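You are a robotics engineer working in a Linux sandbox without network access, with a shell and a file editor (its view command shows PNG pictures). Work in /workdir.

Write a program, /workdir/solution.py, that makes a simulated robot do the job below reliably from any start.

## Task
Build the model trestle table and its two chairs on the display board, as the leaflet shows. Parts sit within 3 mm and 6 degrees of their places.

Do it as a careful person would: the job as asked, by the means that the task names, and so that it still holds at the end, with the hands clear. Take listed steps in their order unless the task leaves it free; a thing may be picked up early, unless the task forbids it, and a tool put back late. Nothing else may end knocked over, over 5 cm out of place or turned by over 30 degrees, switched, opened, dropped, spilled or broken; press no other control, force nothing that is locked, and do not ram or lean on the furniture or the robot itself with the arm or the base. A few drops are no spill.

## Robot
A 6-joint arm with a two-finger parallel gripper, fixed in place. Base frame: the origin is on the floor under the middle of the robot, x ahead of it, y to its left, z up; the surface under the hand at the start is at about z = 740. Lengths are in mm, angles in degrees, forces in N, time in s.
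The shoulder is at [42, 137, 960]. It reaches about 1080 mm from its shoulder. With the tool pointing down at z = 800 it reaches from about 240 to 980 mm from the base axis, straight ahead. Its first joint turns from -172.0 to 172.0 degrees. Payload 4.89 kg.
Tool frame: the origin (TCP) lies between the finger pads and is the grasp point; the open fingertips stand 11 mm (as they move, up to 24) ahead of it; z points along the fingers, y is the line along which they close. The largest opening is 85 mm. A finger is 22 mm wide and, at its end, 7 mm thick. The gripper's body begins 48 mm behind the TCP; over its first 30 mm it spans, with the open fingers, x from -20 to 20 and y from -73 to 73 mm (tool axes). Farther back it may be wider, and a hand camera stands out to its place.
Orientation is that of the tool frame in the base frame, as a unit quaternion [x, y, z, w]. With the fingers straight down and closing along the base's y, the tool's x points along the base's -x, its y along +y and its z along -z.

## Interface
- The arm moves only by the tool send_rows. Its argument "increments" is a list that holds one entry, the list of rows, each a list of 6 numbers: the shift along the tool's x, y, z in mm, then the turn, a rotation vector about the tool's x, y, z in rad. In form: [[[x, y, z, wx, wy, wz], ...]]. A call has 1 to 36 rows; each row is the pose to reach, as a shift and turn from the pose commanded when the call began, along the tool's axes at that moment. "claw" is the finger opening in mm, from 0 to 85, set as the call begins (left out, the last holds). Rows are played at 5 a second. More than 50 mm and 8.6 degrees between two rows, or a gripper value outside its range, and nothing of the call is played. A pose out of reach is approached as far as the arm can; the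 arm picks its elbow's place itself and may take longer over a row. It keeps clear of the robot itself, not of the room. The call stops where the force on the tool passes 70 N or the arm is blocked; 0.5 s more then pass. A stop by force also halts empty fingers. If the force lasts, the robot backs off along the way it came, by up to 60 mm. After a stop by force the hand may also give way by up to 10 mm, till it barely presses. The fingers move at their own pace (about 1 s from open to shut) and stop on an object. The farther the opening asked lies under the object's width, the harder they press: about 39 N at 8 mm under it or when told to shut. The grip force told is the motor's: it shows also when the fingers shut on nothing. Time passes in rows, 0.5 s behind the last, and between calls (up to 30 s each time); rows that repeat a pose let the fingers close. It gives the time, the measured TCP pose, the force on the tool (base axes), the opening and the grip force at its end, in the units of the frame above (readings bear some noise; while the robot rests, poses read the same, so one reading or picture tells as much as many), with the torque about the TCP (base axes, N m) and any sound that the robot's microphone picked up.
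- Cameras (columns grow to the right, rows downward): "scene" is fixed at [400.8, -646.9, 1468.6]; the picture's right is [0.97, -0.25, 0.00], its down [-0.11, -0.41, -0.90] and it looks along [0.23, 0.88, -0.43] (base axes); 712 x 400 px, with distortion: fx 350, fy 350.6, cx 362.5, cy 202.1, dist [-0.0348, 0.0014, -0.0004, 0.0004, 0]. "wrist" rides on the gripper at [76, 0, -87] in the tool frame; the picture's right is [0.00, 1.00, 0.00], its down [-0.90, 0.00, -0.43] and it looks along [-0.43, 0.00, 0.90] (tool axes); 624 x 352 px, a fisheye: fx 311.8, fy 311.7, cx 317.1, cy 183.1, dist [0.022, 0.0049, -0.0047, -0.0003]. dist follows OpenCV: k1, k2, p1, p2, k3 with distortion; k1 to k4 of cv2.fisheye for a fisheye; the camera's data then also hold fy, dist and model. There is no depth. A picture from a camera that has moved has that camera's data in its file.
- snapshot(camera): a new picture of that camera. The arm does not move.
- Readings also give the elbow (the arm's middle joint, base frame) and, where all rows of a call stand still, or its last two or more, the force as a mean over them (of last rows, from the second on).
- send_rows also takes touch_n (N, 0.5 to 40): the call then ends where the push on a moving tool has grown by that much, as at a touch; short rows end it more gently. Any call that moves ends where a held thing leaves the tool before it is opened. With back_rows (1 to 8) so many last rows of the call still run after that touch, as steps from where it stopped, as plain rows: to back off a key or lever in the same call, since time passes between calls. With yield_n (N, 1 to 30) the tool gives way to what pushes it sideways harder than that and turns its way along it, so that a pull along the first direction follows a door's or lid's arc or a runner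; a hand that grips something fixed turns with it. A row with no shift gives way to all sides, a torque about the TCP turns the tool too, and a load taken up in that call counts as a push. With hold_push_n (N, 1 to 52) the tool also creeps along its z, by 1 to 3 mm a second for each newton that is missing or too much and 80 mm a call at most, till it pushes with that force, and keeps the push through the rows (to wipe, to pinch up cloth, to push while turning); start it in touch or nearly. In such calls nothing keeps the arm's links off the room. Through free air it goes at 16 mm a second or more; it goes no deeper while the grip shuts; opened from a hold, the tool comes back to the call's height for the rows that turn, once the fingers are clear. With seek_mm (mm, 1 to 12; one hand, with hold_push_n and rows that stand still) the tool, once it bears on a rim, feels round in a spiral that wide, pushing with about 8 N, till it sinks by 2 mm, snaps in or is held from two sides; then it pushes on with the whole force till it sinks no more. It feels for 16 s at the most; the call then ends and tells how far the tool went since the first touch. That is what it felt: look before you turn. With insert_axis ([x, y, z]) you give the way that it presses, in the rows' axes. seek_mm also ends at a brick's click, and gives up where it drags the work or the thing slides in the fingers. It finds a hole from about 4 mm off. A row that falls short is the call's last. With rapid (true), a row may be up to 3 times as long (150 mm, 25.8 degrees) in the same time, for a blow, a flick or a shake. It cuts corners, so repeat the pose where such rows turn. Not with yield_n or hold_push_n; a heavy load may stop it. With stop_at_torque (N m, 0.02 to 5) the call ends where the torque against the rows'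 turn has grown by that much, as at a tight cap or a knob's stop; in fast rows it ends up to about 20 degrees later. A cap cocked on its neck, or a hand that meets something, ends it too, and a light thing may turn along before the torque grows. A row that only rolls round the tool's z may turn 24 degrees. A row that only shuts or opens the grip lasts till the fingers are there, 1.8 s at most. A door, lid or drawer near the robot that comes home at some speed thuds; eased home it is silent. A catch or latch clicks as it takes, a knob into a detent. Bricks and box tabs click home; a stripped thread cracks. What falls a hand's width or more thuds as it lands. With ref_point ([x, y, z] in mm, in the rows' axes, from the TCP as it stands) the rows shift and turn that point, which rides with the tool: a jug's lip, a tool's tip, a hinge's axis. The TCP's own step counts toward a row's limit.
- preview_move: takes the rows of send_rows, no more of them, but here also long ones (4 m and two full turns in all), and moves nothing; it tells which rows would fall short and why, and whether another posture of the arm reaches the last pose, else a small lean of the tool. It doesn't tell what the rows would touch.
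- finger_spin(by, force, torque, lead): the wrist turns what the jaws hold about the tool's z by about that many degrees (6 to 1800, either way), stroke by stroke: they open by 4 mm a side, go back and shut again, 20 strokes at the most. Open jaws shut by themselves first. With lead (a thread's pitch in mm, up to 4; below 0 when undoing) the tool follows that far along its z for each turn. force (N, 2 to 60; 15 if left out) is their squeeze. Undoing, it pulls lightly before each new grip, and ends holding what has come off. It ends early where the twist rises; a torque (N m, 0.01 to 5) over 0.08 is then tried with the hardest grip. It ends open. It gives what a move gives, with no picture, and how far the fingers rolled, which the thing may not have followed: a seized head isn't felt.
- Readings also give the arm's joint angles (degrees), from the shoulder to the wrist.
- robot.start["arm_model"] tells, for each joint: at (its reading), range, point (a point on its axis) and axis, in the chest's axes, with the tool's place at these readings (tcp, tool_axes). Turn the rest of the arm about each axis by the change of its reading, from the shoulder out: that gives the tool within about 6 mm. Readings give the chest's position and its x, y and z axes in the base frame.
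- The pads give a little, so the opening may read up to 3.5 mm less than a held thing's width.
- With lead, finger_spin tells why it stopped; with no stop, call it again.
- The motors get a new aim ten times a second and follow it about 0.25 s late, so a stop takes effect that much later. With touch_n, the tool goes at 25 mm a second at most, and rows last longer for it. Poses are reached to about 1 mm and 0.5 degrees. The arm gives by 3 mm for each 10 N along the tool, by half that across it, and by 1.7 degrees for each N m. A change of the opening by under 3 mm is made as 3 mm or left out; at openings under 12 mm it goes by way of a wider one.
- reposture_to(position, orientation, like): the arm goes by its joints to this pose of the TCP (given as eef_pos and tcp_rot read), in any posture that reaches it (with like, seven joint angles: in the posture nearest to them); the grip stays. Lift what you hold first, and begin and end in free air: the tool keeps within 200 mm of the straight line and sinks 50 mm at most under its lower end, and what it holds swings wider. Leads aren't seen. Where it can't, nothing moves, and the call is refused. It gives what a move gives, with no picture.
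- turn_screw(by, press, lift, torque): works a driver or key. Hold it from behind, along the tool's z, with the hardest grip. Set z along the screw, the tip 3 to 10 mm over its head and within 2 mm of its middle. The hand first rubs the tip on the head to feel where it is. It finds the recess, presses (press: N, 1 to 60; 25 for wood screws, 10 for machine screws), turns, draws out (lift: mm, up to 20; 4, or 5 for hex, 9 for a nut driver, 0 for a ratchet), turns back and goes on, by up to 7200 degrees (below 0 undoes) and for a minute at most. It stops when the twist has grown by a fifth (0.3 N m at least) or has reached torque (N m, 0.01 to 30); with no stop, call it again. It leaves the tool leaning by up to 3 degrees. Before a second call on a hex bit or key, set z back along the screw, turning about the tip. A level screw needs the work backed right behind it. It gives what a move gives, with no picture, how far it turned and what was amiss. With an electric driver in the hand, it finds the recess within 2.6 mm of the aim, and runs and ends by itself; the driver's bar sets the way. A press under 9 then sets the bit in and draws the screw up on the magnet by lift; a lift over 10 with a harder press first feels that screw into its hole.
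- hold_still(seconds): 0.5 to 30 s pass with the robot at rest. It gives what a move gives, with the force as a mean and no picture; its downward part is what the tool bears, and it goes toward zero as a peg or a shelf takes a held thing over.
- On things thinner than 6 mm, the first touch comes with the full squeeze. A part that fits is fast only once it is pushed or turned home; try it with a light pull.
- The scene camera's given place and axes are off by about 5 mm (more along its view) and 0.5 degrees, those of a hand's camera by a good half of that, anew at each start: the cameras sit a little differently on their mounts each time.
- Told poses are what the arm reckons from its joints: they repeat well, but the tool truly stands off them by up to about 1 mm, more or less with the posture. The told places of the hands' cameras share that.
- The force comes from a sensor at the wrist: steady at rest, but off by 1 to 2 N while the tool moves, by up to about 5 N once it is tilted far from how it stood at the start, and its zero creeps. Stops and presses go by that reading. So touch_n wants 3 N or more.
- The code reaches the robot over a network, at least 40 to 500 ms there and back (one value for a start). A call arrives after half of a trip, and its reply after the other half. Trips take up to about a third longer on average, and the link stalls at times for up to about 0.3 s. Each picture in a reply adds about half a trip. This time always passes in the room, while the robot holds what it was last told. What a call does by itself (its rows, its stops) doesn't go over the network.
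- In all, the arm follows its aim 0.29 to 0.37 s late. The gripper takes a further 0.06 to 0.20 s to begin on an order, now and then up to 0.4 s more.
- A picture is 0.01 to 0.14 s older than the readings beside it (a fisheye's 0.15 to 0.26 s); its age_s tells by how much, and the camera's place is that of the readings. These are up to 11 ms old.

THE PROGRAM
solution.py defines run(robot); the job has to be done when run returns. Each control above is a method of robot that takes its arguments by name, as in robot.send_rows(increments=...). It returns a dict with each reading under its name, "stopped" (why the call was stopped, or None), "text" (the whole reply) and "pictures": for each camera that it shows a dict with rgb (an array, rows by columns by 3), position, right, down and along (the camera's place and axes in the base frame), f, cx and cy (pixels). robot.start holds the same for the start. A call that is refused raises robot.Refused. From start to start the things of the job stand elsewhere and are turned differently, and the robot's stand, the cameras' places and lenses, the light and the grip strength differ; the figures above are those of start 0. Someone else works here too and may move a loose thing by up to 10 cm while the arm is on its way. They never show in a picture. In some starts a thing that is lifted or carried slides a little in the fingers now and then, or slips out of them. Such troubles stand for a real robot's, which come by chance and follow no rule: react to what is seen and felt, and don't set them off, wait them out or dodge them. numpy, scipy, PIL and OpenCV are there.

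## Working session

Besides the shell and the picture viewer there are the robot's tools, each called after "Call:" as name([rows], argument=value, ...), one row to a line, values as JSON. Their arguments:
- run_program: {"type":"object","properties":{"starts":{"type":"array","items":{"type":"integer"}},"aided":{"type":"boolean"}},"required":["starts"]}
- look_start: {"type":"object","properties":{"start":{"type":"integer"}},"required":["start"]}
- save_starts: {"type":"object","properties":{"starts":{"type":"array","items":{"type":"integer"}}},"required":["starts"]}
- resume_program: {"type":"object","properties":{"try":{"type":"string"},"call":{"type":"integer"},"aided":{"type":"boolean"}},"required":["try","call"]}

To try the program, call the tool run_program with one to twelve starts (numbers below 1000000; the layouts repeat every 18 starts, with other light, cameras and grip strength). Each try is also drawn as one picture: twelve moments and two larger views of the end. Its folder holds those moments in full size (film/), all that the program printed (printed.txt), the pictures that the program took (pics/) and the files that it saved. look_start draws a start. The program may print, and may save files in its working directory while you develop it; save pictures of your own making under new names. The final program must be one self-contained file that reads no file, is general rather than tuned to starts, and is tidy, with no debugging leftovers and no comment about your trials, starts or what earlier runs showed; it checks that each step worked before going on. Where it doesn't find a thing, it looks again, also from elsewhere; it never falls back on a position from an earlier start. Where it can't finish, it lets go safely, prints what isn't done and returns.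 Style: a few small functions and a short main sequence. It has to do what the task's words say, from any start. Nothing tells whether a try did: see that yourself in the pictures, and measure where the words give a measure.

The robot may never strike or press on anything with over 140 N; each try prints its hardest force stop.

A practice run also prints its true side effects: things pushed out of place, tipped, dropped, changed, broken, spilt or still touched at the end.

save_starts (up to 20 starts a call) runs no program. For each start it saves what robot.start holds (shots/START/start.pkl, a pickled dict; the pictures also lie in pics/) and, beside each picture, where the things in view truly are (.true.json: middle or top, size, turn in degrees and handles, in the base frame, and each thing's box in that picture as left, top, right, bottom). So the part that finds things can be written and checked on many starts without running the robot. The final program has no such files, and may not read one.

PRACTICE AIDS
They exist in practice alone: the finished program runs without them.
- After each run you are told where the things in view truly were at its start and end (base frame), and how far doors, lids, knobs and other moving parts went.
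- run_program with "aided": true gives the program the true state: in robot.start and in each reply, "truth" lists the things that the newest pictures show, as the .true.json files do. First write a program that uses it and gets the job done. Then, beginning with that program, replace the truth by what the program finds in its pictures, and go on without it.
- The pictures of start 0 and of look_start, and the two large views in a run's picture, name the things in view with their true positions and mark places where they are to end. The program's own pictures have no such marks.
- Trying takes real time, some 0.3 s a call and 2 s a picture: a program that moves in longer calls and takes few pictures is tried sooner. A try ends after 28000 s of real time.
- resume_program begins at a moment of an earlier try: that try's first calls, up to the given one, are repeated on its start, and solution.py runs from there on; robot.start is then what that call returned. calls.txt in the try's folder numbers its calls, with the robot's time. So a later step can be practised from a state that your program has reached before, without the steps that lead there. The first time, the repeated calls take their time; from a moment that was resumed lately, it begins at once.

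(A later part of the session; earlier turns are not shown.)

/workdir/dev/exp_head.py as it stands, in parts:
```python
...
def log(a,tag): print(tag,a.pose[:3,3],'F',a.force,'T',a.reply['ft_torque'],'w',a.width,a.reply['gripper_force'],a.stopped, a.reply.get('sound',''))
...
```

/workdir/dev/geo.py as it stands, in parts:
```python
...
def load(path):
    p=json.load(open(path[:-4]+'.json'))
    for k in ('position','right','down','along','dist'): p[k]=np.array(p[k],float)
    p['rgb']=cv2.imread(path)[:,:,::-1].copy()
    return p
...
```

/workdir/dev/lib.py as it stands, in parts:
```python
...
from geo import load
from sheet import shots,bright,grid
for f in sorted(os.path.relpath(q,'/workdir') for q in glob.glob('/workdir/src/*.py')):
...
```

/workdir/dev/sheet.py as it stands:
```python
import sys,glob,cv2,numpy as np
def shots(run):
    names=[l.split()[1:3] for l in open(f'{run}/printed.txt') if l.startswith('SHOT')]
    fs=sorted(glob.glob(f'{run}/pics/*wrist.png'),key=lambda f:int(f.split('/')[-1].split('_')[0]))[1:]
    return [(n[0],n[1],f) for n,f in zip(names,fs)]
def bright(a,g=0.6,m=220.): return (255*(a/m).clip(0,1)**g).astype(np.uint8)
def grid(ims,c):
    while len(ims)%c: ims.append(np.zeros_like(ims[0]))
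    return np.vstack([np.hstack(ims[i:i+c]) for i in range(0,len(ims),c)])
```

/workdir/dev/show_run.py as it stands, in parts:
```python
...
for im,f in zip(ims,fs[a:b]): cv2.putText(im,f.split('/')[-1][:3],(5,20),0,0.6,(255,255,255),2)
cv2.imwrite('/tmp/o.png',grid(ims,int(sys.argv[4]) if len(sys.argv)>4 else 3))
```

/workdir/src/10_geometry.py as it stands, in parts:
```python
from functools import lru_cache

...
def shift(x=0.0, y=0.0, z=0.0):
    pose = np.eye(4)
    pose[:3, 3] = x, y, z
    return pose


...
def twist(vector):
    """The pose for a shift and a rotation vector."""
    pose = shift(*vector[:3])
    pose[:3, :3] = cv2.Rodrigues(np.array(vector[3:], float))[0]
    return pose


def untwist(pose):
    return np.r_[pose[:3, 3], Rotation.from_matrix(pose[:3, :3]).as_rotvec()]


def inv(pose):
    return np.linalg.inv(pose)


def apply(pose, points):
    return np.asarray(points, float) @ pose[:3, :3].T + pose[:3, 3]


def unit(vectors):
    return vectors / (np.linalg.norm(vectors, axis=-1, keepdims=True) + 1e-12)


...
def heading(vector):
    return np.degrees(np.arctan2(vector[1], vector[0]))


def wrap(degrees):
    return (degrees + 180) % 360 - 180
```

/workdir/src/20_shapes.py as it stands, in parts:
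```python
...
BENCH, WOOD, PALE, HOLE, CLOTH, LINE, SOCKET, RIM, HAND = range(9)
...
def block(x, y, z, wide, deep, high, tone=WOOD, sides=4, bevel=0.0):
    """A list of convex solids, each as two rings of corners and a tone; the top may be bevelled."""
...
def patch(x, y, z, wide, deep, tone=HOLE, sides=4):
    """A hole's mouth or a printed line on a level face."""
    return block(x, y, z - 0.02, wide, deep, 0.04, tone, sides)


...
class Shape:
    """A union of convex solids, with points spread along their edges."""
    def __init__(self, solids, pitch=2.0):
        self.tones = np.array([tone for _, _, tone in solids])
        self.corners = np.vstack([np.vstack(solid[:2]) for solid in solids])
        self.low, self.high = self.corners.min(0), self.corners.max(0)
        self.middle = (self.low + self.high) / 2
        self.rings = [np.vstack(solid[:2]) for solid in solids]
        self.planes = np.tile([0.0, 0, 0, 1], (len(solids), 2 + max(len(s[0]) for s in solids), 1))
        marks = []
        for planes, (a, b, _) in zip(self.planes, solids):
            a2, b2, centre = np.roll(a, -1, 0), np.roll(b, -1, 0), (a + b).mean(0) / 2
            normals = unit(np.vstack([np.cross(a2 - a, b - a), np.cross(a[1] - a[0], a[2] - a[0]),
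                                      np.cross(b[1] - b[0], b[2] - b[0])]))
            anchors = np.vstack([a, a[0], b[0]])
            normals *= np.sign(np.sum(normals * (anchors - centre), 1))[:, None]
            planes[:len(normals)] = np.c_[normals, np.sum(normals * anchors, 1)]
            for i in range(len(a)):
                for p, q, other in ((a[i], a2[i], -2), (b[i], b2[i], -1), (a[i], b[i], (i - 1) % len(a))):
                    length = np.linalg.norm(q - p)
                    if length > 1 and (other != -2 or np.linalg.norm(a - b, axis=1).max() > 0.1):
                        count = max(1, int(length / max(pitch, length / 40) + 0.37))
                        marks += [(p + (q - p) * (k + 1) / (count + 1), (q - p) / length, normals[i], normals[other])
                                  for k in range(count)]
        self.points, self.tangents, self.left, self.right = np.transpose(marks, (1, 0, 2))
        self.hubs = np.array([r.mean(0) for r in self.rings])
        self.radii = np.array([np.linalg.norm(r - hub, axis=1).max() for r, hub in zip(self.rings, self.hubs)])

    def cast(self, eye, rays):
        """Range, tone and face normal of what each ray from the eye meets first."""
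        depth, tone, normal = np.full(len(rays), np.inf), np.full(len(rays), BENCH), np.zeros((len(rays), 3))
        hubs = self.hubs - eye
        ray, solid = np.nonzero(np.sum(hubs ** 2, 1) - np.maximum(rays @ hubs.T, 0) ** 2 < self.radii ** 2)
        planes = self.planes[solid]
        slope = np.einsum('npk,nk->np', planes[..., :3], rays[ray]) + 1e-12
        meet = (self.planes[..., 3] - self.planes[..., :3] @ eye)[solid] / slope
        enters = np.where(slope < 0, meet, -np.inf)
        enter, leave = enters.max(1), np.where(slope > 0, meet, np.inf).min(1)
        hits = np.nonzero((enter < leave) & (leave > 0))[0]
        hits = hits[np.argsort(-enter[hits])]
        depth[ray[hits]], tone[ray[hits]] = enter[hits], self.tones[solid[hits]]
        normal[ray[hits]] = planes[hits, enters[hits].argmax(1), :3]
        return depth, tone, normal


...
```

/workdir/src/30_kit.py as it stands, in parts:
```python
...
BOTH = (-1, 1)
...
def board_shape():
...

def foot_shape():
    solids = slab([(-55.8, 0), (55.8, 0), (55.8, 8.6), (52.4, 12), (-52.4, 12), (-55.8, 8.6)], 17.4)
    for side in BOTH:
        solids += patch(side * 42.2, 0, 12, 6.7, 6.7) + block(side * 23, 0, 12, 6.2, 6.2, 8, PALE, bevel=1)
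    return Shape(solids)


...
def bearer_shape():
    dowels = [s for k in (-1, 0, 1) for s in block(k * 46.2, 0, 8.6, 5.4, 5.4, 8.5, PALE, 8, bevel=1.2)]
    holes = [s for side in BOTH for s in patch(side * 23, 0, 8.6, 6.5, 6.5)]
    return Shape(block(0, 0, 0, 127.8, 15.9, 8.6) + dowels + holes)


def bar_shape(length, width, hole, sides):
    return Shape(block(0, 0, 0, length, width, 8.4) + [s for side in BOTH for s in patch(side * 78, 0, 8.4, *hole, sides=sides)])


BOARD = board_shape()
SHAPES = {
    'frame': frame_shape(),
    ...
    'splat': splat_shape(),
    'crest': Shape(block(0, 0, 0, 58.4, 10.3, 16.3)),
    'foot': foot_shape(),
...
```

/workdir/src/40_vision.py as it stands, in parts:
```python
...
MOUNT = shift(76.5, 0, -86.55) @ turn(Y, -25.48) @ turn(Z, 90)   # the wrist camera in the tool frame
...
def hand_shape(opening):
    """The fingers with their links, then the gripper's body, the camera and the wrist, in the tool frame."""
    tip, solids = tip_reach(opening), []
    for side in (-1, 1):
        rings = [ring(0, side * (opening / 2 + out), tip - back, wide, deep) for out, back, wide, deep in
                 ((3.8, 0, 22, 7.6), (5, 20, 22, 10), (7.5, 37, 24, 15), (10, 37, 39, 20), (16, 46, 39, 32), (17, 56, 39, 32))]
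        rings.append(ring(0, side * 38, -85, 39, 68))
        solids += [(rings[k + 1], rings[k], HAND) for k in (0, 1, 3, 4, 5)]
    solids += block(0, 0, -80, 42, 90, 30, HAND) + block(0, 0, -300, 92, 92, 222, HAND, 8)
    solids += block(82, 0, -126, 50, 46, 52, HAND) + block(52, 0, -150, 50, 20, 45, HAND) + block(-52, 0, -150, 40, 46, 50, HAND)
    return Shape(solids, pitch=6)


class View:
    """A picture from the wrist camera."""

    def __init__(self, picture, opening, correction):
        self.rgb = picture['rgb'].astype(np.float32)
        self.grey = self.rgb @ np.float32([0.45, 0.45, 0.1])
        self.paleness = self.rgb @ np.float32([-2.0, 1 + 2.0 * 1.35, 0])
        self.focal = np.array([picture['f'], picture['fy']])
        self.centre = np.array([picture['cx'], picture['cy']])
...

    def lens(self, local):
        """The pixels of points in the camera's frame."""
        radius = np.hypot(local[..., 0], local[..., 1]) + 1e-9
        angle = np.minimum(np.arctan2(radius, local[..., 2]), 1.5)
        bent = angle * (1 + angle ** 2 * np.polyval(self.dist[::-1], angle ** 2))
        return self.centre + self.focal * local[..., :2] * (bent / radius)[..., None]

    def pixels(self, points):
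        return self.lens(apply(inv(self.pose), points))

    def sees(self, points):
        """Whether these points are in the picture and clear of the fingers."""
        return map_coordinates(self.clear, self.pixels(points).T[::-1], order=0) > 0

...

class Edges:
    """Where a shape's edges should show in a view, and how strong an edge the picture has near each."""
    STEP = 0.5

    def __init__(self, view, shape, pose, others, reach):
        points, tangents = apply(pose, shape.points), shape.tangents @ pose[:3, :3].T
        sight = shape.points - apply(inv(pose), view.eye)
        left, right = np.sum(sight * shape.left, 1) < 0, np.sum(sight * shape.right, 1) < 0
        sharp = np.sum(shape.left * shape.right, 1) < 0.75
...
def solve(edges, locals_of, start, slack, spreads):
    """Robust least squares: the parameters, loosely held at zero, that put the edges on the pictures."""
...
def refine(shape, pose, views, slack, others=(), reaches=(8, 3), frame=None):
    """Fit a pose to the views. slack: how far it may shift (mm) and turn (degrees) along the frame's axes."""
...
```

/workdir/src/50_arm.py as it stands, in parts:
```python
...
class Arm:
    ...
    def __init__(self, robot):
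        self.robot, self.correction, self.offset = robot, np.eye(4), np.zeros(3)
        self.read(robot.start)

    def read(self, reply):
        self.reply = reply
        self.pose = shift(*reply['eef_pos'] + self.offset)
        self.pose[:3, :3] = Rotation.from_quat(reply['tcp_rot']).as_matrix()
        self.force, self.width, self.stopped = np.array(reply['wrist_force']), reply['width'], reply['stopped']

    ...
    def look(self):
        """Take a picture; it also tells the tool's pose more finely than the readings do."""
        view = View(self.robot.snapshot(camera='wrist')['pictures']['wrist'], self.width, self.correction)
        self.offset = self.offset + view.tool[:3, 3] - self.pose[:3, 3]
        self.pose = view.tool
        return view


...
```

```bash
cd /workdir
cat > dev/data.py <<'E'
from lib import *
def rundir(i): return '/workdir/runs/008_start5' if i==5 else glob.glob(f'/workdir/runs/0[01][09]_start{i}')[0]
def raw(i):
    d=rundir(i); board,corr,n1,n2=pickle.load(open(d+'/cal.pkl','rb'))
    fs=sorted(glob.glob(d+'/pics/*_wrist.png'))[-n1-n2:]
    return board,corr,[View(load(f),85,corr) for f in fs]
E
cat > dev/t2.py <<'E'
from data import *
def fit(board,views,corr):
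    values, slack = np.r_[untwist(corr),np.zeros(6)], np.array([5, 5, 5, 0.01, 0.01, 0.01, 10, 10, 5, 0.002, 0.002, 0.1])
    for reach in (5, 3):
        for view in views: view.pose = view.told @ twist(values[:6])
        edges = [Edges(view, BOARD, board @ twist(values[6:]), [], reach) for view in views]
        values = solve(edges, lambda v: [inv(view.told @ twist(v[:6])) @ board @ twist(v[6:]) for view in views],
                       values, slack, np.geomspace(0.6 * reach, 0.25 * reach, 4))
    for view in views: view.pose = view.told @ twist(values[:6])
    return board@twist(values[6:]),twist(values[:6])
out={}
for i in range(18):
    board,corr,views=raw(i); t=time.time()
    b,c=fit(board,views,corr); out[i]=(b,c)
    print(i,untwist(c)*[1,1,1,57.3,57.3,57.3],b[:3,3],round(heading(b[:3,0]),2),b[:2,2]*57.3,round(time.time()-t,1))
    if i in (5,17):
        for v in views:
            p,q=refine(BOARD,b,[v],(5,5,5,.01,.01,2),reaches=(4,3)); print('   ',untwist(inv(b)@p)*[1,1,1,57.3,57.3,57.3],round(q,2))
pickle.dump(out,open('/workdir/dev/cal18.pkl','wb'))
E
cd dev && python t2.py
```

```text
0 [ 0.52 -1.47  3.34 -0.16  0.21  0.12] [542.29 443.58 739.91] -45.04 [-0.02 -0.01] 0.7
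1 [ 1.46  2.02 -1.48 -0.11  0.21 -0.14] [541.65 584.91 740.15] -44.98 [ 0.02 -0.04] 0.7
2 [-0.42 -0.68  1.97  0.03  0.2   0.18] [577.14 549.2  739.76] -44.99 [-0.06 -0.02] 0.6
3 [-2.56  0.12 -1.56  0.16  0.07  0.27] [542.13 443.31 740.34] -45.02 [-0.03 -0.03] 0.6
4 [-1.79  0.31 -7.89 -0.21  0.09 -0.21] [ 796.47 -259.49  739.93] -135.02 [-0.07 -0.02] 0.6
5 [-4.75  0.84 -0.59 -0.18 -0.04  0.06] [508.22 548.63 739.3 ] -45.03 [-0.01 -0.04] 0.6
    [-0.13 -0.19 -0.13  0.    0.   -0.06] 0.69
    [-0.08  0.08  0.03  0.   -0.   -0.01] 0.71
    [-0.41 -0.1   0.59  0.    0.    0.01] 0.7
    [ 0.35 -0.24  0.6  -0.   -0.    0.08] 0.71
    [ 0.06  0.11 -0.11 -0.   -0.    0.05] 0.69
    [-0.2  -0.21  0.29 -0.    0.   -0.06] 0.71
    [-0.07  0.04  0.07  0.    0.   -0.  ] 0.7
    [-0.82 -0.71  0.31 -0.   -0.   -0.07] 0.72
    [ 0.02 -0.24  0.56  0.    0.   -0.03] 0.65
    [ 0.25 -0.04  0.64 -0.    0.   -0.07] 0.69
    [ 1.35 -0.5   2.15 -0.    0.   -0.03] 0.78
    [ 0.43  0.04  0.1   0.   -0.   -0.1 ] 0.73
    [ 0.73 -0.41  0.41  0.    0.    0.05] 0.79
    [ 0.62 -0.36  0.57  0.    0.   -0.01] 0.73
    [ 0.15 -0.01 -0.    0.    0.    0.01] 0.69
    [ 0.14  0.07 -0.59  0.    0.   -0.01] 0.69
    [-0.3   0.16 -0.5   0.    0.    0.03] 0.75
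6 [ 1.33  1.31  3.56 -0.05 -0.34 -0.07] [401.   514.6  739.81] -45.01 [-0.04 -0.07] 0.7
7 [ 3.72  0.62 -1.17 -0.17  0.16  0.19] [576.84 479.03 740.03] -45.01 [ 0.   -0.11] 0.6
8 [-1.16 -2.1  -6.46  0.14 -0.18  0.24] [542.21 585.36 739.07] -45.03 [-0.   -0.02] 0.6
9 [-2.35  0.81  4.03  0.05  0.21 -0.15] [578.44 550.27 739.85] -45.01 [-0.04  0.01] 0.6
10 [-1.76  0.18 -0.44 -0.21  0.13  0.07] [578.3  478.22 740.21] -45.02 [-0.01 -0.05] 0.6
11 [-0.55 -2.03 -4.09 -0.17  0.04 -0.03] [471.08 583.04 740.44] -45.0 [-0.09  0.04] 0.6
12 [-2.28  1.64 -4.13 -0.43 -0.05  0.06] [543.18 441.61 739.99] -45.07 [0.01 0.03] 0.5
13 [-0.04 -0.55  2.73 -0.34 -0.14 -0.04] [506.14 479.48 740.08] -45.02 [ 0.   -0.08] 0.5
14 [ 0.81 -0.74  2.4  -0.38  0.06 -0.11] [507.82 549.01 739.81] -45.0 [-0.04 -0.08] 0.6
15 [-1.23  0.81  0.68 -0.16  0.25 -0.13] [507.41 479.3  739.81] -44.99 [ 0.01 -0.04] 0.6
16 [ 2.68 -2.41  4.84  0.07  0.15 -0.26] [506.11 479.91 740.05] -44.98 [ 0.08 -0.06] 0.6
17 [-2.54  2.12 -2.04 -0.08  0.26  0.1 ] [542.46 585.41 740.55] -44.92 [-0.07  0.1 ] 0.5
    [-0.06 -0.09  0.03  0.    0.   -0.02] 0.7
    [-0.06 -0.29 -0.41  0.   -0.   -0.04] 0.71
    [-0.51  0.4   1.25  0.   -0.   -0.  ] 0.7
    [-0.26  0.1  -0.14  0.    0.    0.04] 0.71
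    [-0.3  -0.22 -1.06 -0.   -0.    0.07] 0.69
    [-0.2   0.36  0.81 -0.   -0.   -0.09] 0.71
    [0.01 0.11 0.09 0.   0.   0.  ] 0.71
    [-0.06 -0.36  1.02 -0.    0.   -0.08] 0.72
    [ 0.34  0.04  0.85  0.    0.   -0.01] 0.7
    [ 0.61 -0.24  0.79  0.   -0.    0.02] 0.68
    [ 1.14 -0.72  0.93 -0.    0.   -0.08] 0.72
    [ 0.39  0.45  0.09 -0.    0.   -0.2 ] 0.69
    [ 0.17 -0.7   0.4   0.    0.   -0.  ] 0.82
    [ 0.42 -0.47  0.68  0.    0.    0.01] 0.74
    [-0.15 -0.25 -0.14  0.    0.    0.  ] 0.7
    [ 0.12  0.17 -0.36  0.    0.    0.01] 0.71
    [-0.18  0.38 -0.5   0.    0.    0.02] 0.77
```

```bash
cd /workdir/dev && cat > data.py <<'E'
from lib import *
def rundir(i): return '/workdir/runs/008_start5' if i==5 else glob.glob(f'/workdir/runs/0[01][09]_start{i}')[0]
CAL=pickle.load(open('/workdir/dev/cal18.pkl','rb'))
def data(i):
    d=rundir(i); board,corr=CAL[i]
    fs=sorted(glob.glob(d+'/pics/*_wrist.png'))[-17:]
    return board,[View(load(f),85,corr) for f in fs]
E
cat > t3.py <<'E'
from data import *
ims=[]
for i in range(18):
    board,views=data(i)
    xs,ys=np.meshgrid(np.arange(-640,760,2.4),np.arange(440,-400,-2.4))
    pts=apply(board,np.stack([xs,ys,0*xs],-1)); best=np.full(xs.shape,1e9); im=np.zeros((*xs.shape,3),np.float32)
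    for v in views[7:]:
        px=v.pixels(pts).astype(np.float32); ok=cv2.remap(v.clear,px,None,cv2.INTER_NEAREST)>0
        d=np.where(ok,np.linalg.norm(pts-v.eye,axis=-1),1e9); m=d<best; best[m]=d[m]; im[m]=cv2.remap(v.rgb,px,None,cv2.INTER_LINEAR)[m]
    im=im[...,::-1].astype(np.uint8).copy(); cv2.putText(im,str(i),(5,25),0,0.9,(255,255,255),2); ims.append(im)
cv2.imwrite('/tmp/o.png',grid(ims,3))
E
python t3.py
```

```text
(no output)
```

View /tmp/o.png

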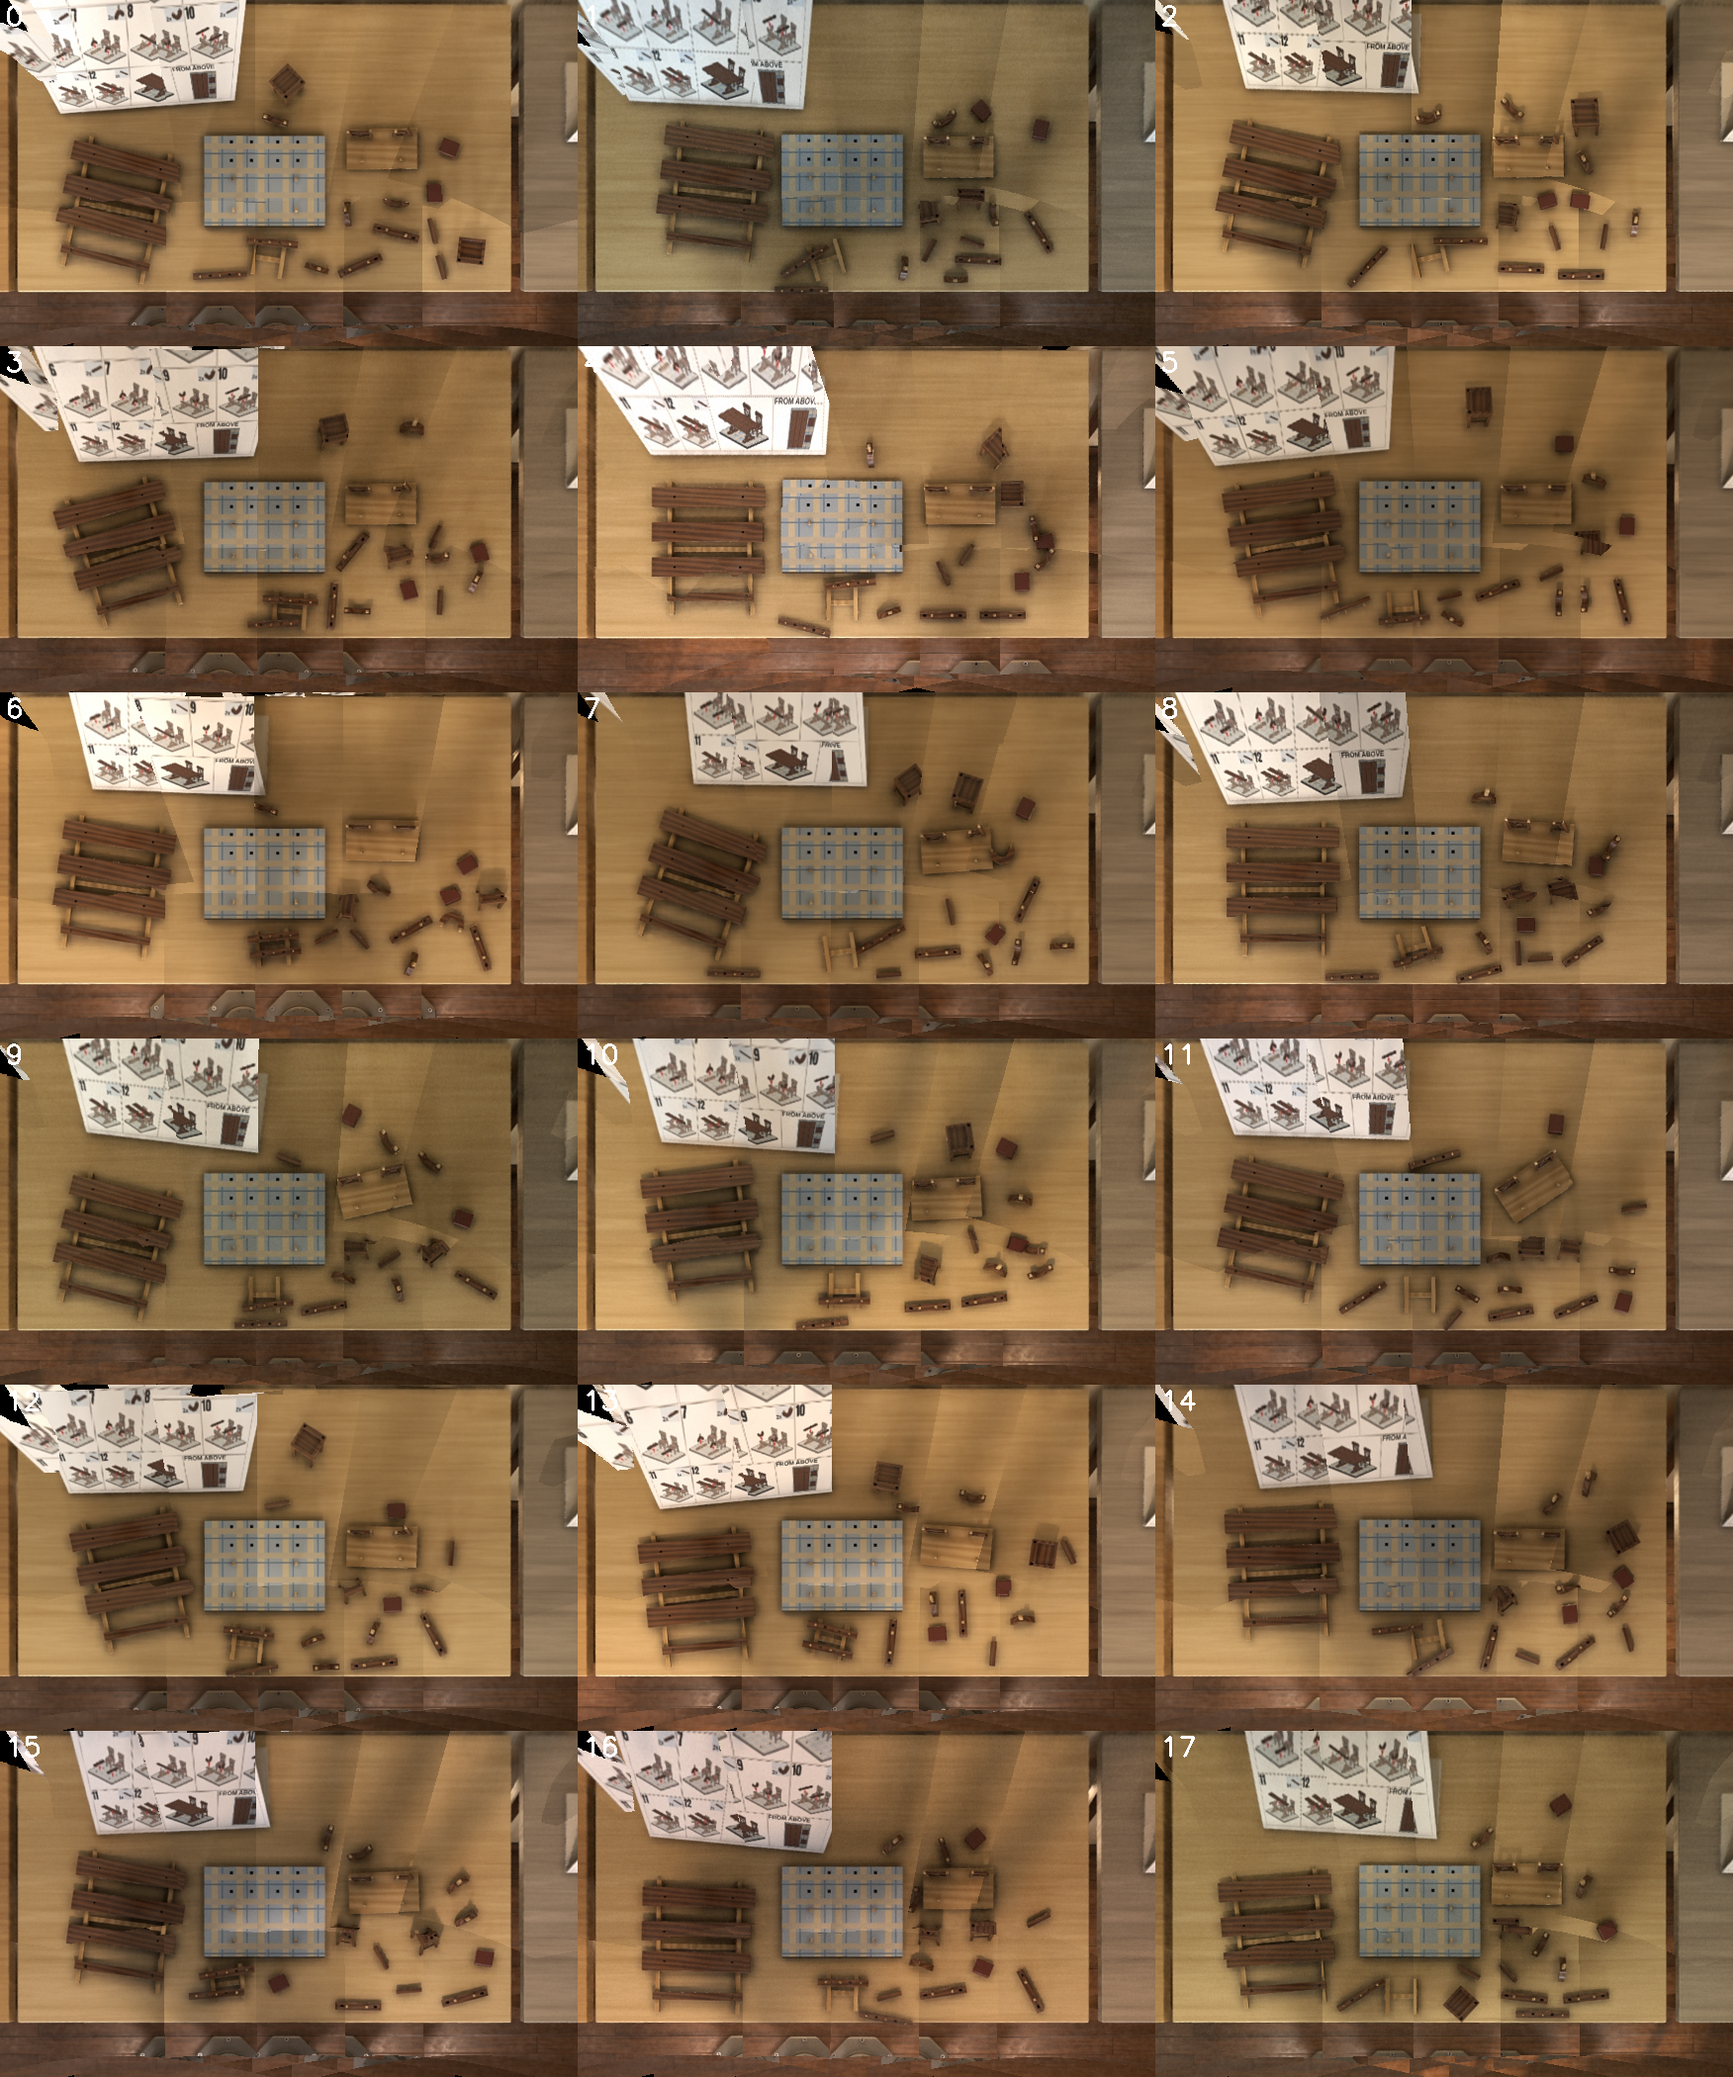

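```bash
cd /workdir/dev && python - <<'E'
import json
print(json.load(open('/workdir/shots/7/pics/000_wrist.true.json'))['things'][:4])
E
cat > t4.py <<'E'
from data import *
ims=[]
for i,k in ((1,10),(3,10),(4,11),(9,7),(15,13),(17,9)):
    board,views=data(i); v=views[k]
    L=np.log(cv2.GaussianBlur(v.rgb,(0,0),0.7)+4)
    rg,bg=L[...,0]-L[...,1],L[...,2]-L[...,1]
    m=(v.clear>0)&(bg<-0.3)&(L[...,1]>4)
    r0,b0=np.median(rg[m]),np.median(bg[m]); print(i,r0,b0,np.median(v.rgb[m],0))
    g=L[...,1]; loc=cv2.blur(cv2.morphologyEx(g,cv2.MORPH_CLOSE,np.ones((45,45))),(31,31))
    row=[v.rgb[...,::-1]]+[np.repeat((x*255).clip(0,255)[...,None],3,2) for x in ((rg-r0)/0.4+.25,(bg-b0)/0.5+.25,(loc-g)/1.2)]
    ims+= [x[::-1,::-1][60:,60:560].astype(np.uint8) for x in row]
cv2.imwrite('/tmp/o.png',grid(ims,4))
E
python t4.py
```

```text
[{'name': 'table foot', 'centre': [606.0, 178.0, 750.0], 'size': [18.0, 112.0, 20.0], 'yaw': 49.0, 'tilt': 0, 'foot_top_z': [740.0, 760.0], 'box': [436, 105, 501, 171]}, {'name': 'lower arch', 'centre': [667.0, 79.0, 766.0], 'size': [14.0, 59.0, 52.0], 'yaw': -16.0, 'tilt': 0, 'foot_top_z': [740.0, 791.0], 'box': [380, 167, 421, 194]}, {'name': 'upper arch', 'centre': [885.0, 232.0, 753.0], 'size': [14.0, 60.0, 38.0], 'yaw': 119.0, 'tilt': 82, 'foot_top_z': [737.0, 770.0]}, {'name': 'table bearer', 'centre': [531.0, 299.0, 755.0], 'size': [16.0, 128.0, 17.0], 'yaw': 72.0, 'tilt': 5, 'foot_top_z': [740.0, 769.0], 'box': [512, 49, 573, 140]}]
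1 0.16419649 -0.3550756 [117.  98.  67.]
3 0.28383565 -0.44574785 [138. 102.  62.]
4 0.26679873 -0.39662766 [149. 111.  72.]
9 0.25571895 -0.4402187 [121.  94.  57.]
15 0.2686634 -0.4166565 [139. 104.  67.]
17 0.22415471 -0.42565227 [125.  94.  60.]
```

View /tmp/o.png

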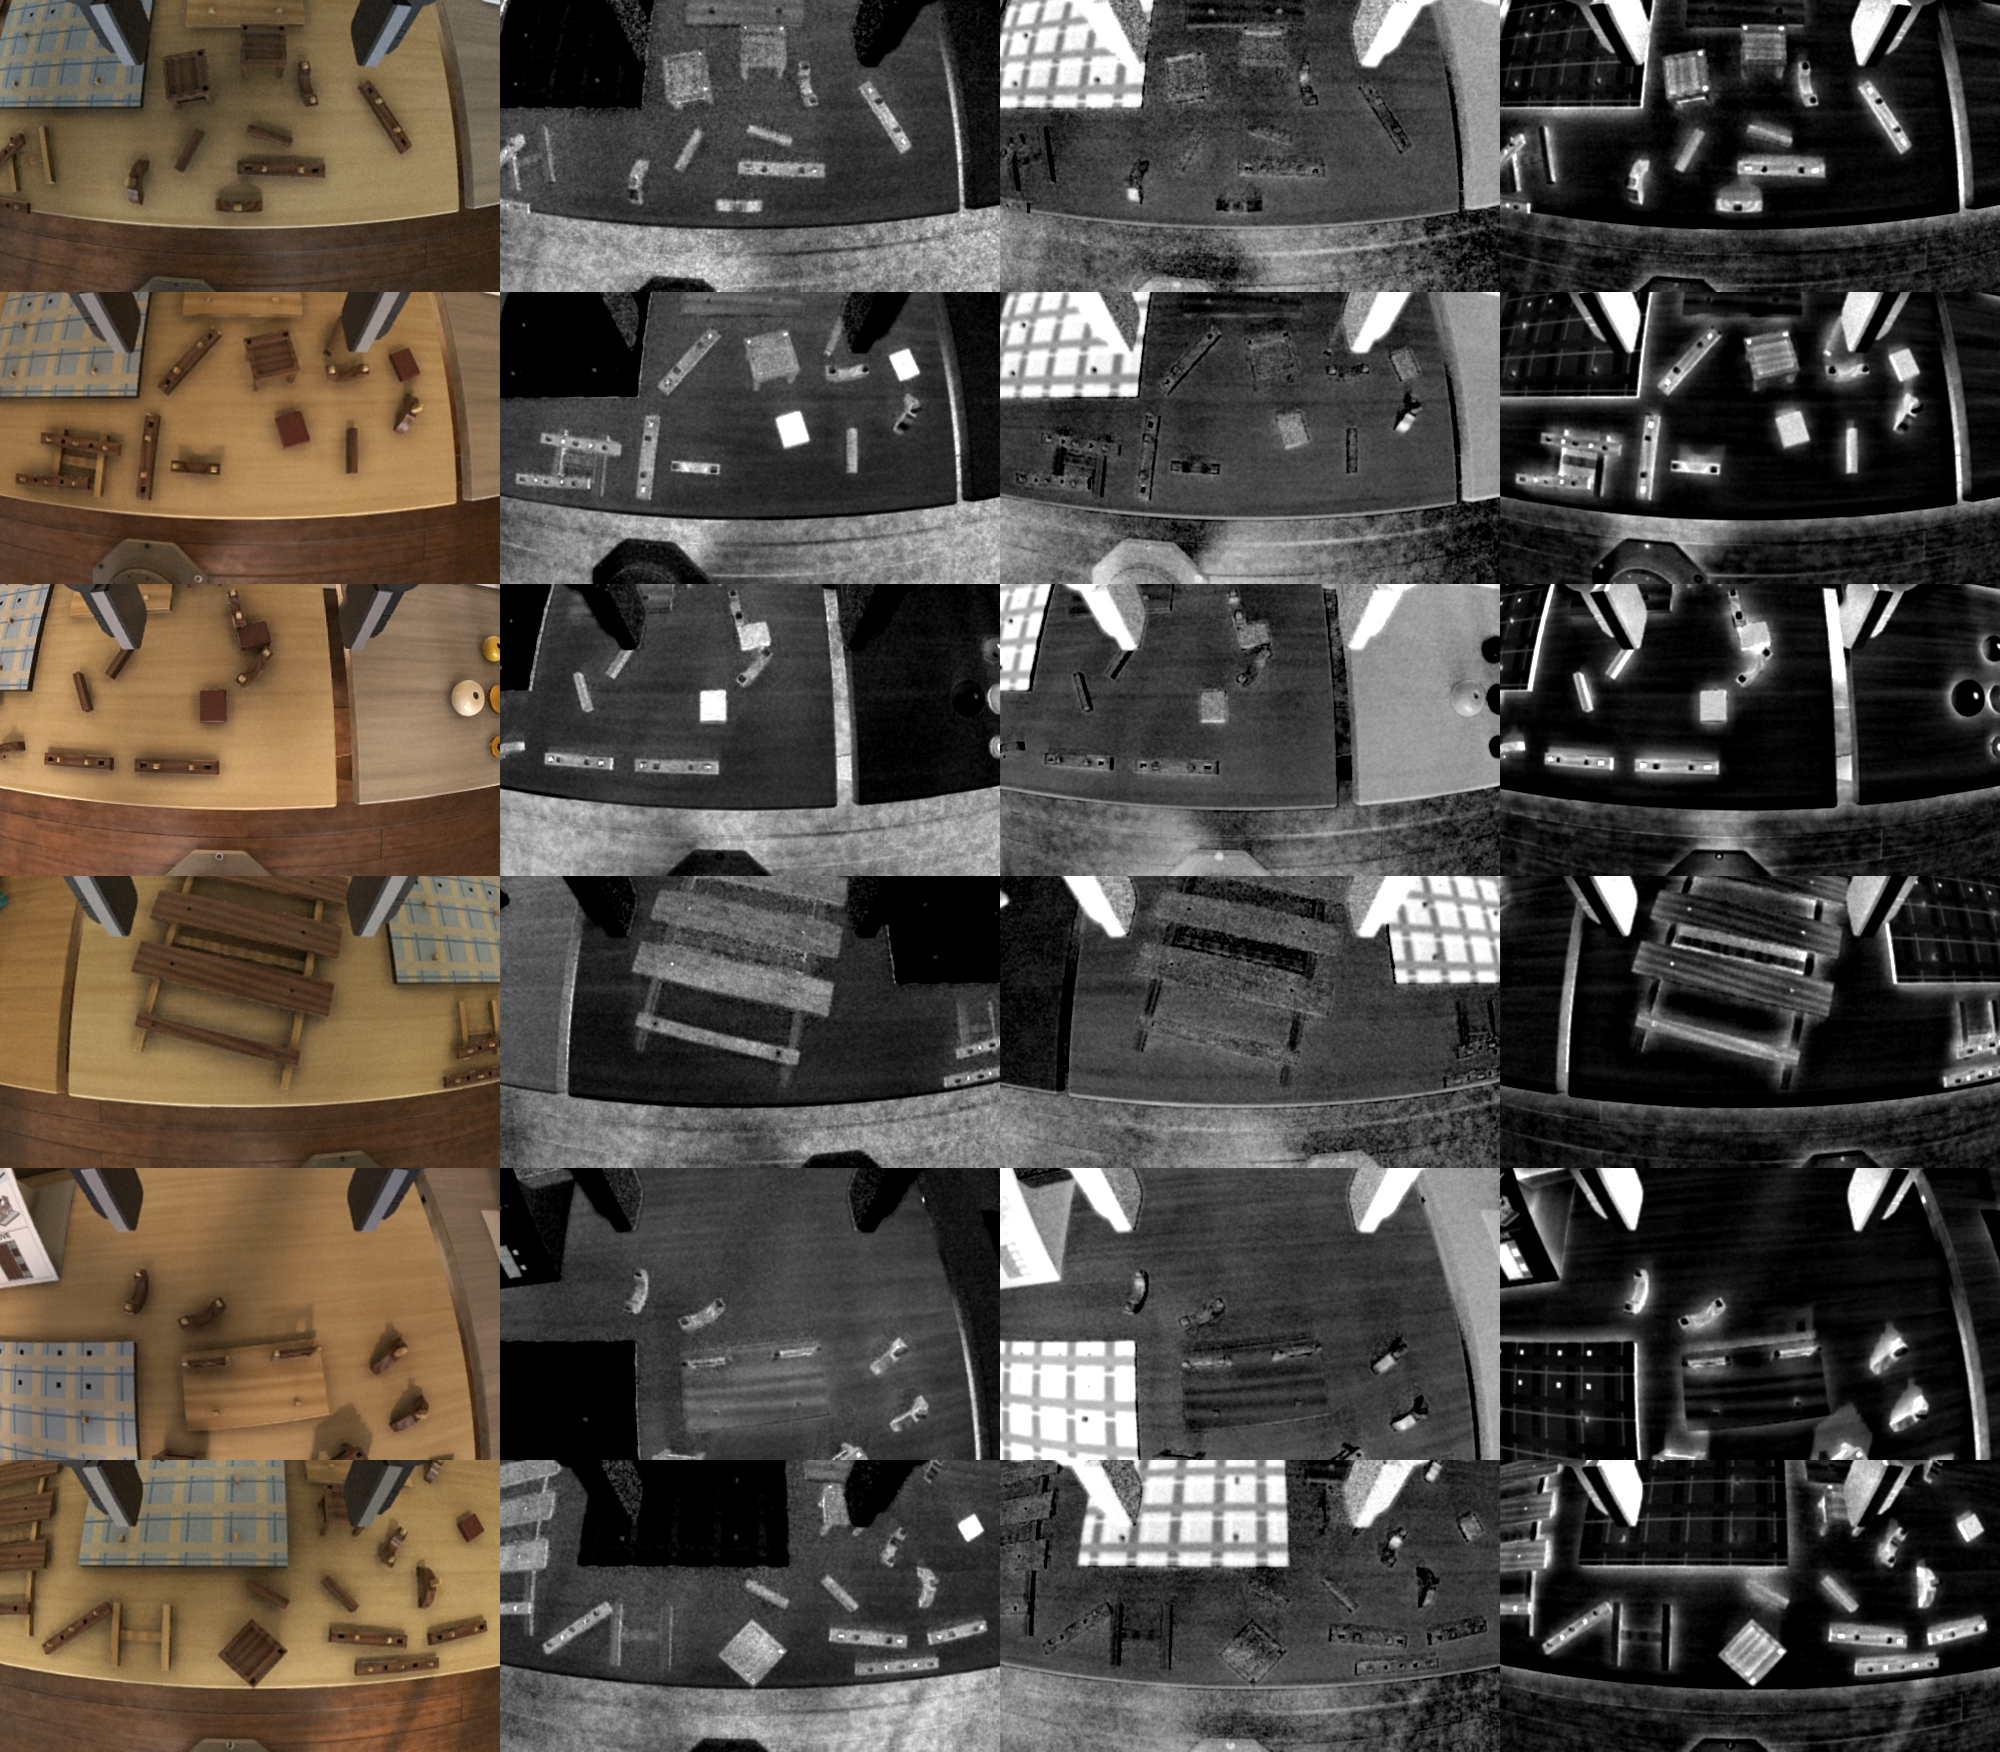

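```bash
cd /workdir && python - <<'E'
import re
s=open('src/10_geometry.py').read()
s=s.replace("from functools import lru_cache","from dataclasses import dataclass\nfrom functools import cached_property, lru_cache")
s=s.replace('''def wrap(degrees):''','''def tilt(pose):
    """How far the pose's z leans from the vertical (degrees)."""
    return np.degrees(np.arccos(np.clip(pose[2, 2], -1, 1)))


def wrap(degrees):''')
open('src/10_geometry.py','w').write(s)

s=open('src/20_shapes.py').read()
old=s[s.index("            for i in range(len(a)):"):s.index("        self.points, self.tangents")]
new='''            for i in range(len(a)):
                edges = [(a[i], a2[i], normals[i], normals[-2]), (b[i], b2[i], normals[i], normals[-1]),
                         (a[i], b[i], normals[i], normals[(i - 1) % len(a)])]
                for p, q, left, right in edges if abs(a - b).max() > 0.1 else [(a[i], a2[i], *normals[-2:])]:
                    length = np.linalg.norm(q - p)
                    count = int(length / max(pitch, length / 40) + 0.5)
                    marks += [(p + (q - p) * (k + 1) / (count + 1), (q - p) / length, left, right) for k in range(count)]
'''
s=s.replace(old,new)
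s=s.replace('''    def cast(self, eye, rays):
        """Range''','''    def distance(self, points):
        """About how far the points lie outside each solid (below zero: inside)."""
        return (np.einsum('spk,nk->nsp', self.planes[..., :3], points) - self.planes[..., 3]).max(2)

    def cast(self, eye, rays):
        """Range''')
s=s.replace("np.tile([0.0, 0, 0, 1], ","np.tile([0.0, 0, 0, 1e3], ")
open('src/20_shapes.py','w').write(s)

s=open('src/30_kit.py').read()
s=s.replace('''def foot_shape():''','''def holes(xs, z, wide, deep, sides=4):
    return [solid for x in xs for solid in patch(x, 0, z, wide, deep, sides=sides)]


def foot_shape():''')
s=s.replace("solids += patch(side * 42.2, 0, 12, 6.7, 6.7) + block(","solids += patch(side * 42.2, 0, 12, 6.7, 6.7) + patch(side * 42.2, 0, 0, 6.7, 6.7)\n        solids += block(")
s=s.replace("""    holes = [s for side in BOTH for s in patch(side * 23, 0, 8.6, 6.5, 6.5)]
    return Shape(block(0, 0, 0, 127.8, 15.9, 8.6) + dowels + holes)""","""    return Shape(block(0, 0, 0, 127.8, 15.9, 8.6) + dowels + holes((-23, 23), 8.6, 6.5, 6.5) + holes((-23, 23), 0, 6.5, 6.5))""")
s=s.replace("[s for side in BOTH for s in patch(side * 78, 0, 8.4, *hole, sides=sides)])","holes((-78, 78), 8.4, *hole, sides))")
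s=s.replace("Shape(block(0, 0, 0, 58.4, 10.3, 16.3)),","Shape(block(0, 0, 0, 58.4, 10.3, 16.3) + holes((-22.5, 22.5), 0, 5.8, 5.8)),")
s=s.replace("BOARD = board_shape()","BOARD = board_shape()\nLEAFLET = Shape([s for k in range(9) for s in block(0, 100 + 4 * k, 30 * k, 430, 200 - 21 * k, 30, CLOTH)], pitch=20)")
open('src/30_kit.py','w').write(s)

s=open('src/40_vision.py').read()
old=s[s.index("class View:"):s.index("    def lens(self, local):")]
new='''class Camera:
    """What is learnt about the wrist camera: its error on its mount, and the bench's colour as it shows it."""

    def __init__(self):
        self.correction, self.tint = np.eye(4), np.array([0.26, -0.42])


class View:
    """A picture from the wrist camera."""

    def __init__(self, picture, opening, camera):
        self.camera, self.rgb = camera, picture['rgb'].astype(np.float32)
        self.grey = self.rgb @ np.float32([0.45, 0.45, 0.1])
        self.focal = np.array([picture['f'], picture['fy']])
        self.centre = np.array([picture['cx'], picture['cy']])
        self.dist = np.array(picture['dist'])
        self.told = shift(*picture['position'])
        axes = np.stack([picture['right'], picture['down'], picture['along']], 1)
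        self.told[:3, :3] = Rotation.from_matrix(axes).as_matrix()
        self.tool = self.told @ inv(MOUNT)
        self.clear = 1 - self.cover([apply(self.tool, corners) for corners in hand_shape(round(opening)).rings[:10]])
        self.clear = cv2.erode(self.clear, np.ones((7, 7)), borderValue=0)

    @property
    def pose(self):
        return self.told @ self.camera.correction

    @property
    def eye(self):
        return self.pose[:3, 3]

    @cached_property
    def paleness(self):
        """Brightness, weighted so that the dark red wood stands out from shadows on the bench."""
        return self.rgb @ np.float32([-2, 1 + 2 * np.exp(self.camera.tint[0]), 0])

    @cached_property
    def hues(self):
        """How much redder and how much bluer than green each pixel is."""
        logs = np.log(cv2.GaussianBlur(self.rgb, (0, 0), 0.7) + 4)
        return logs[..., ::2] - logs[..., 1:2]

    def cover(self, solids):
        """The pixels covered by convex solids, given by their corners."""
        mask = np.zeros(self.grey.shape, np.uint8)
        for corners in solids:
            lines = corners[:, None, None] + np.linspace(0, 1, 5)[:, None] * (corners - corners[:, None])[:, :, None]
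            cv2.fillConvexPoly(mask, cv2.convexHull(np.int32(self.pixels(lines.reshape(-1, 3)))), 1)
        return mask

'''
s=s.replace(old,new)
old=s[s.index("    def sees(self, points):"):s.index("class Edges:")]
new='''    def sample(self, image, points):
        """The values of an image at a list or a grid of points."""
        pixels = self.pixels(points if np.ndim(points) == 3 else np.reshape(points, (1, -1, 3))).astype(np.float32)
        if not pixels.size:
            return np.zeros((0, *image.shape[2:]))
        return cv2.remap(image, pixels, None, cv2.INTER_LINEAR).reshape(np.shape(points)[:-1] + image.shape[2:])

    def sees(self, points):
        """Whether these points are in the picture and clear of the fingers."""
        return self.sample(self.clear, points) > 0


'''
s=s.replace(old,new)
s=s.replace("block(82, 0, -126, 50, 46, 52, HAND) + block(52, 0, -150, 50, 20, 45, HAND) + block(-52, 0, -150, 40, 46, 50, HAND)","block(82, 0, -126, 44, 46, 48, HAND) + block(52, 0, -150, 50, 20, 45, HAND) + block(-45, 0, -130, 30, 46, 48, HAND)")
open('src/40_vision.py','w').write(s)

s=open('src/10_geometry.py').read()
s=s.replace('''def unit(vectors):''','''def grid(low, high, cell, z=0.0):
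    """Rows of points over a level rectangle."""
    x, y = np.meshgrid(np.arange(low[0], high[0], cell), np.arange(low[1], high[1], cell))
    return np.stack([x, y, np.full(x.shape, z)], -1)


def unit(vectors):''')
open('src/10_geometry.py','w').write(s)
s=open('src/50_arm.py').read()
s=s.replace("self.robot, self.correction, self.offset = robot, np.eye(4), np.zeros(3)","self.robot, self.camera, self.offset = robot, Camera(), np.zeros(3)").replace("self.width, self.correction)","self.width, self.camera)")
open('src/50_arm.py','w').write(s)
E
sed -i 's/from sheet import shots,bright,grid/from sheet import shots,bright,grid as tile/' dev/lib.py
cat > dev/data.py <<'E'
from lib import *
def rundir(i): return '/workdir/runs/008_start5' if i==5 else glob.glob(f'/workdir/runs/0[01][09]_start{i}')[0]
CAL=pickle.load(open('/workdir/dev/cal18.pkl','rb'))
def data(i):
    d=rundir(i); board,corr=CAL[i]; cam=Camera(); cam.correction=corr
    fs=sorted(glob.glob(d+'/pics/*_wrist.png'))[-17:]
    return board,[View(load(f),85,cam) for f in fs]
E
cat > dev/t5.py <<'E'
from data import *
ims=[]
for i in range(18):
    board,views=data(i); views=views[7:]
    pts=apply(board,grid((-700,-450),(700,450),4))
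    H=np.array([np.where(v.sees(pts)[...,None],v.sample(v.hues,pts),np.nan) for v in views])
    import warnings; warnings.simplefilter('ignore')
    M=np.nanmedian(H,0); g=grid((-700,-450),(700,450),4)
    near=(abs(g[...,0])<450)&(abs(g[...,1])<220)&(M[...,1]<-0.2)
    t=np.median(M[near],0); 
    per=np.array([np.nanmedian(h[near],0) for h in H])-t
    w=(M-t)@[1,.45]
    print(i,t,per.std(0)*100,np.percentile(w[near&(abs(w)<.06)],[2,16,84,98])*100)
    im=np.dstack([(M-t)[...,1]*400+128,w*800+100,(M-t)[...,0]*400+128]); ims.append(np.nan_to_num(im).clip(0,255).astype(np.uint8)[::-1])
cv2.imwrite('/tmp/o.png',tile(ims,4))
E
cd dev && python t5.py
```

```text
0 [ 0.26 -0.44] [0.45 1.64] [-4.21 -1.74  0.87  4.09]
1 [ 0.17 -0.36] [0.37 1.41] [-3.67 -2.    0.88  4.46]
2 [ 0.26 -0.45] [0.43 1.27] [-3.69 -1.92  1.12  4.11]
3 [ 0.29 -0.47] [0.32 1.45] [-4.36 -2.07  0.85  4.23]
4 [ 0.26 -0.4 ] [0.66 1.05] [-3.15 -2.33  1.37  4.61]
5 [ 0.29 -0.49] [0.39 1.17] [-4.24 -1.94  1.04  4.24]
6 [ 0.3  -0.47] [0.34 1.26] [-4.45 -2.87  0.75  4.07]
7 [ 0.28 -0.48] [0.5  0.71] [-4.15 -1.71  1.03  4.31]
8 [ 0.27 -0.44] [0.35 1.44] [-4.2  -2.07  0.67  4.26]
9 [ 0.23 -0.46] [0.54 1.63] [-4.39 -2.13  0.51  4.23]
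10 [ 0.27 -0.46] [0.63 1.3 ] [-5.21 -2.82  1.13  4.6 ]
11 [ 0.26 -0.43] [0.46 1.  ] [-3.89 -1.87  0.91  3.87]
12 [ 0.26 -0.44] [0.38 1.55] [-4.28 -2.17  0.61  4.4 ]
13 [ 0.29 -0.46] [0.51 1.45] [-3.75 -2.31  1.06  4.37]
14 [ 0.27 -0.44] [0.5 1.3] [-3.81 -2.56  0.58  4.04]
15 [ 0.27 -0.39] [0.64 1.02] [-3.03 -2.02  1.11  4.44]
16 [ 0.31 -0.43] [0.42 1.37] [-4.18 -2.34  1.27  4.46]
17 [ 0.22 -0.45] [0.33 0.94] [-3.76 -2.03  1.11  4.26]
```

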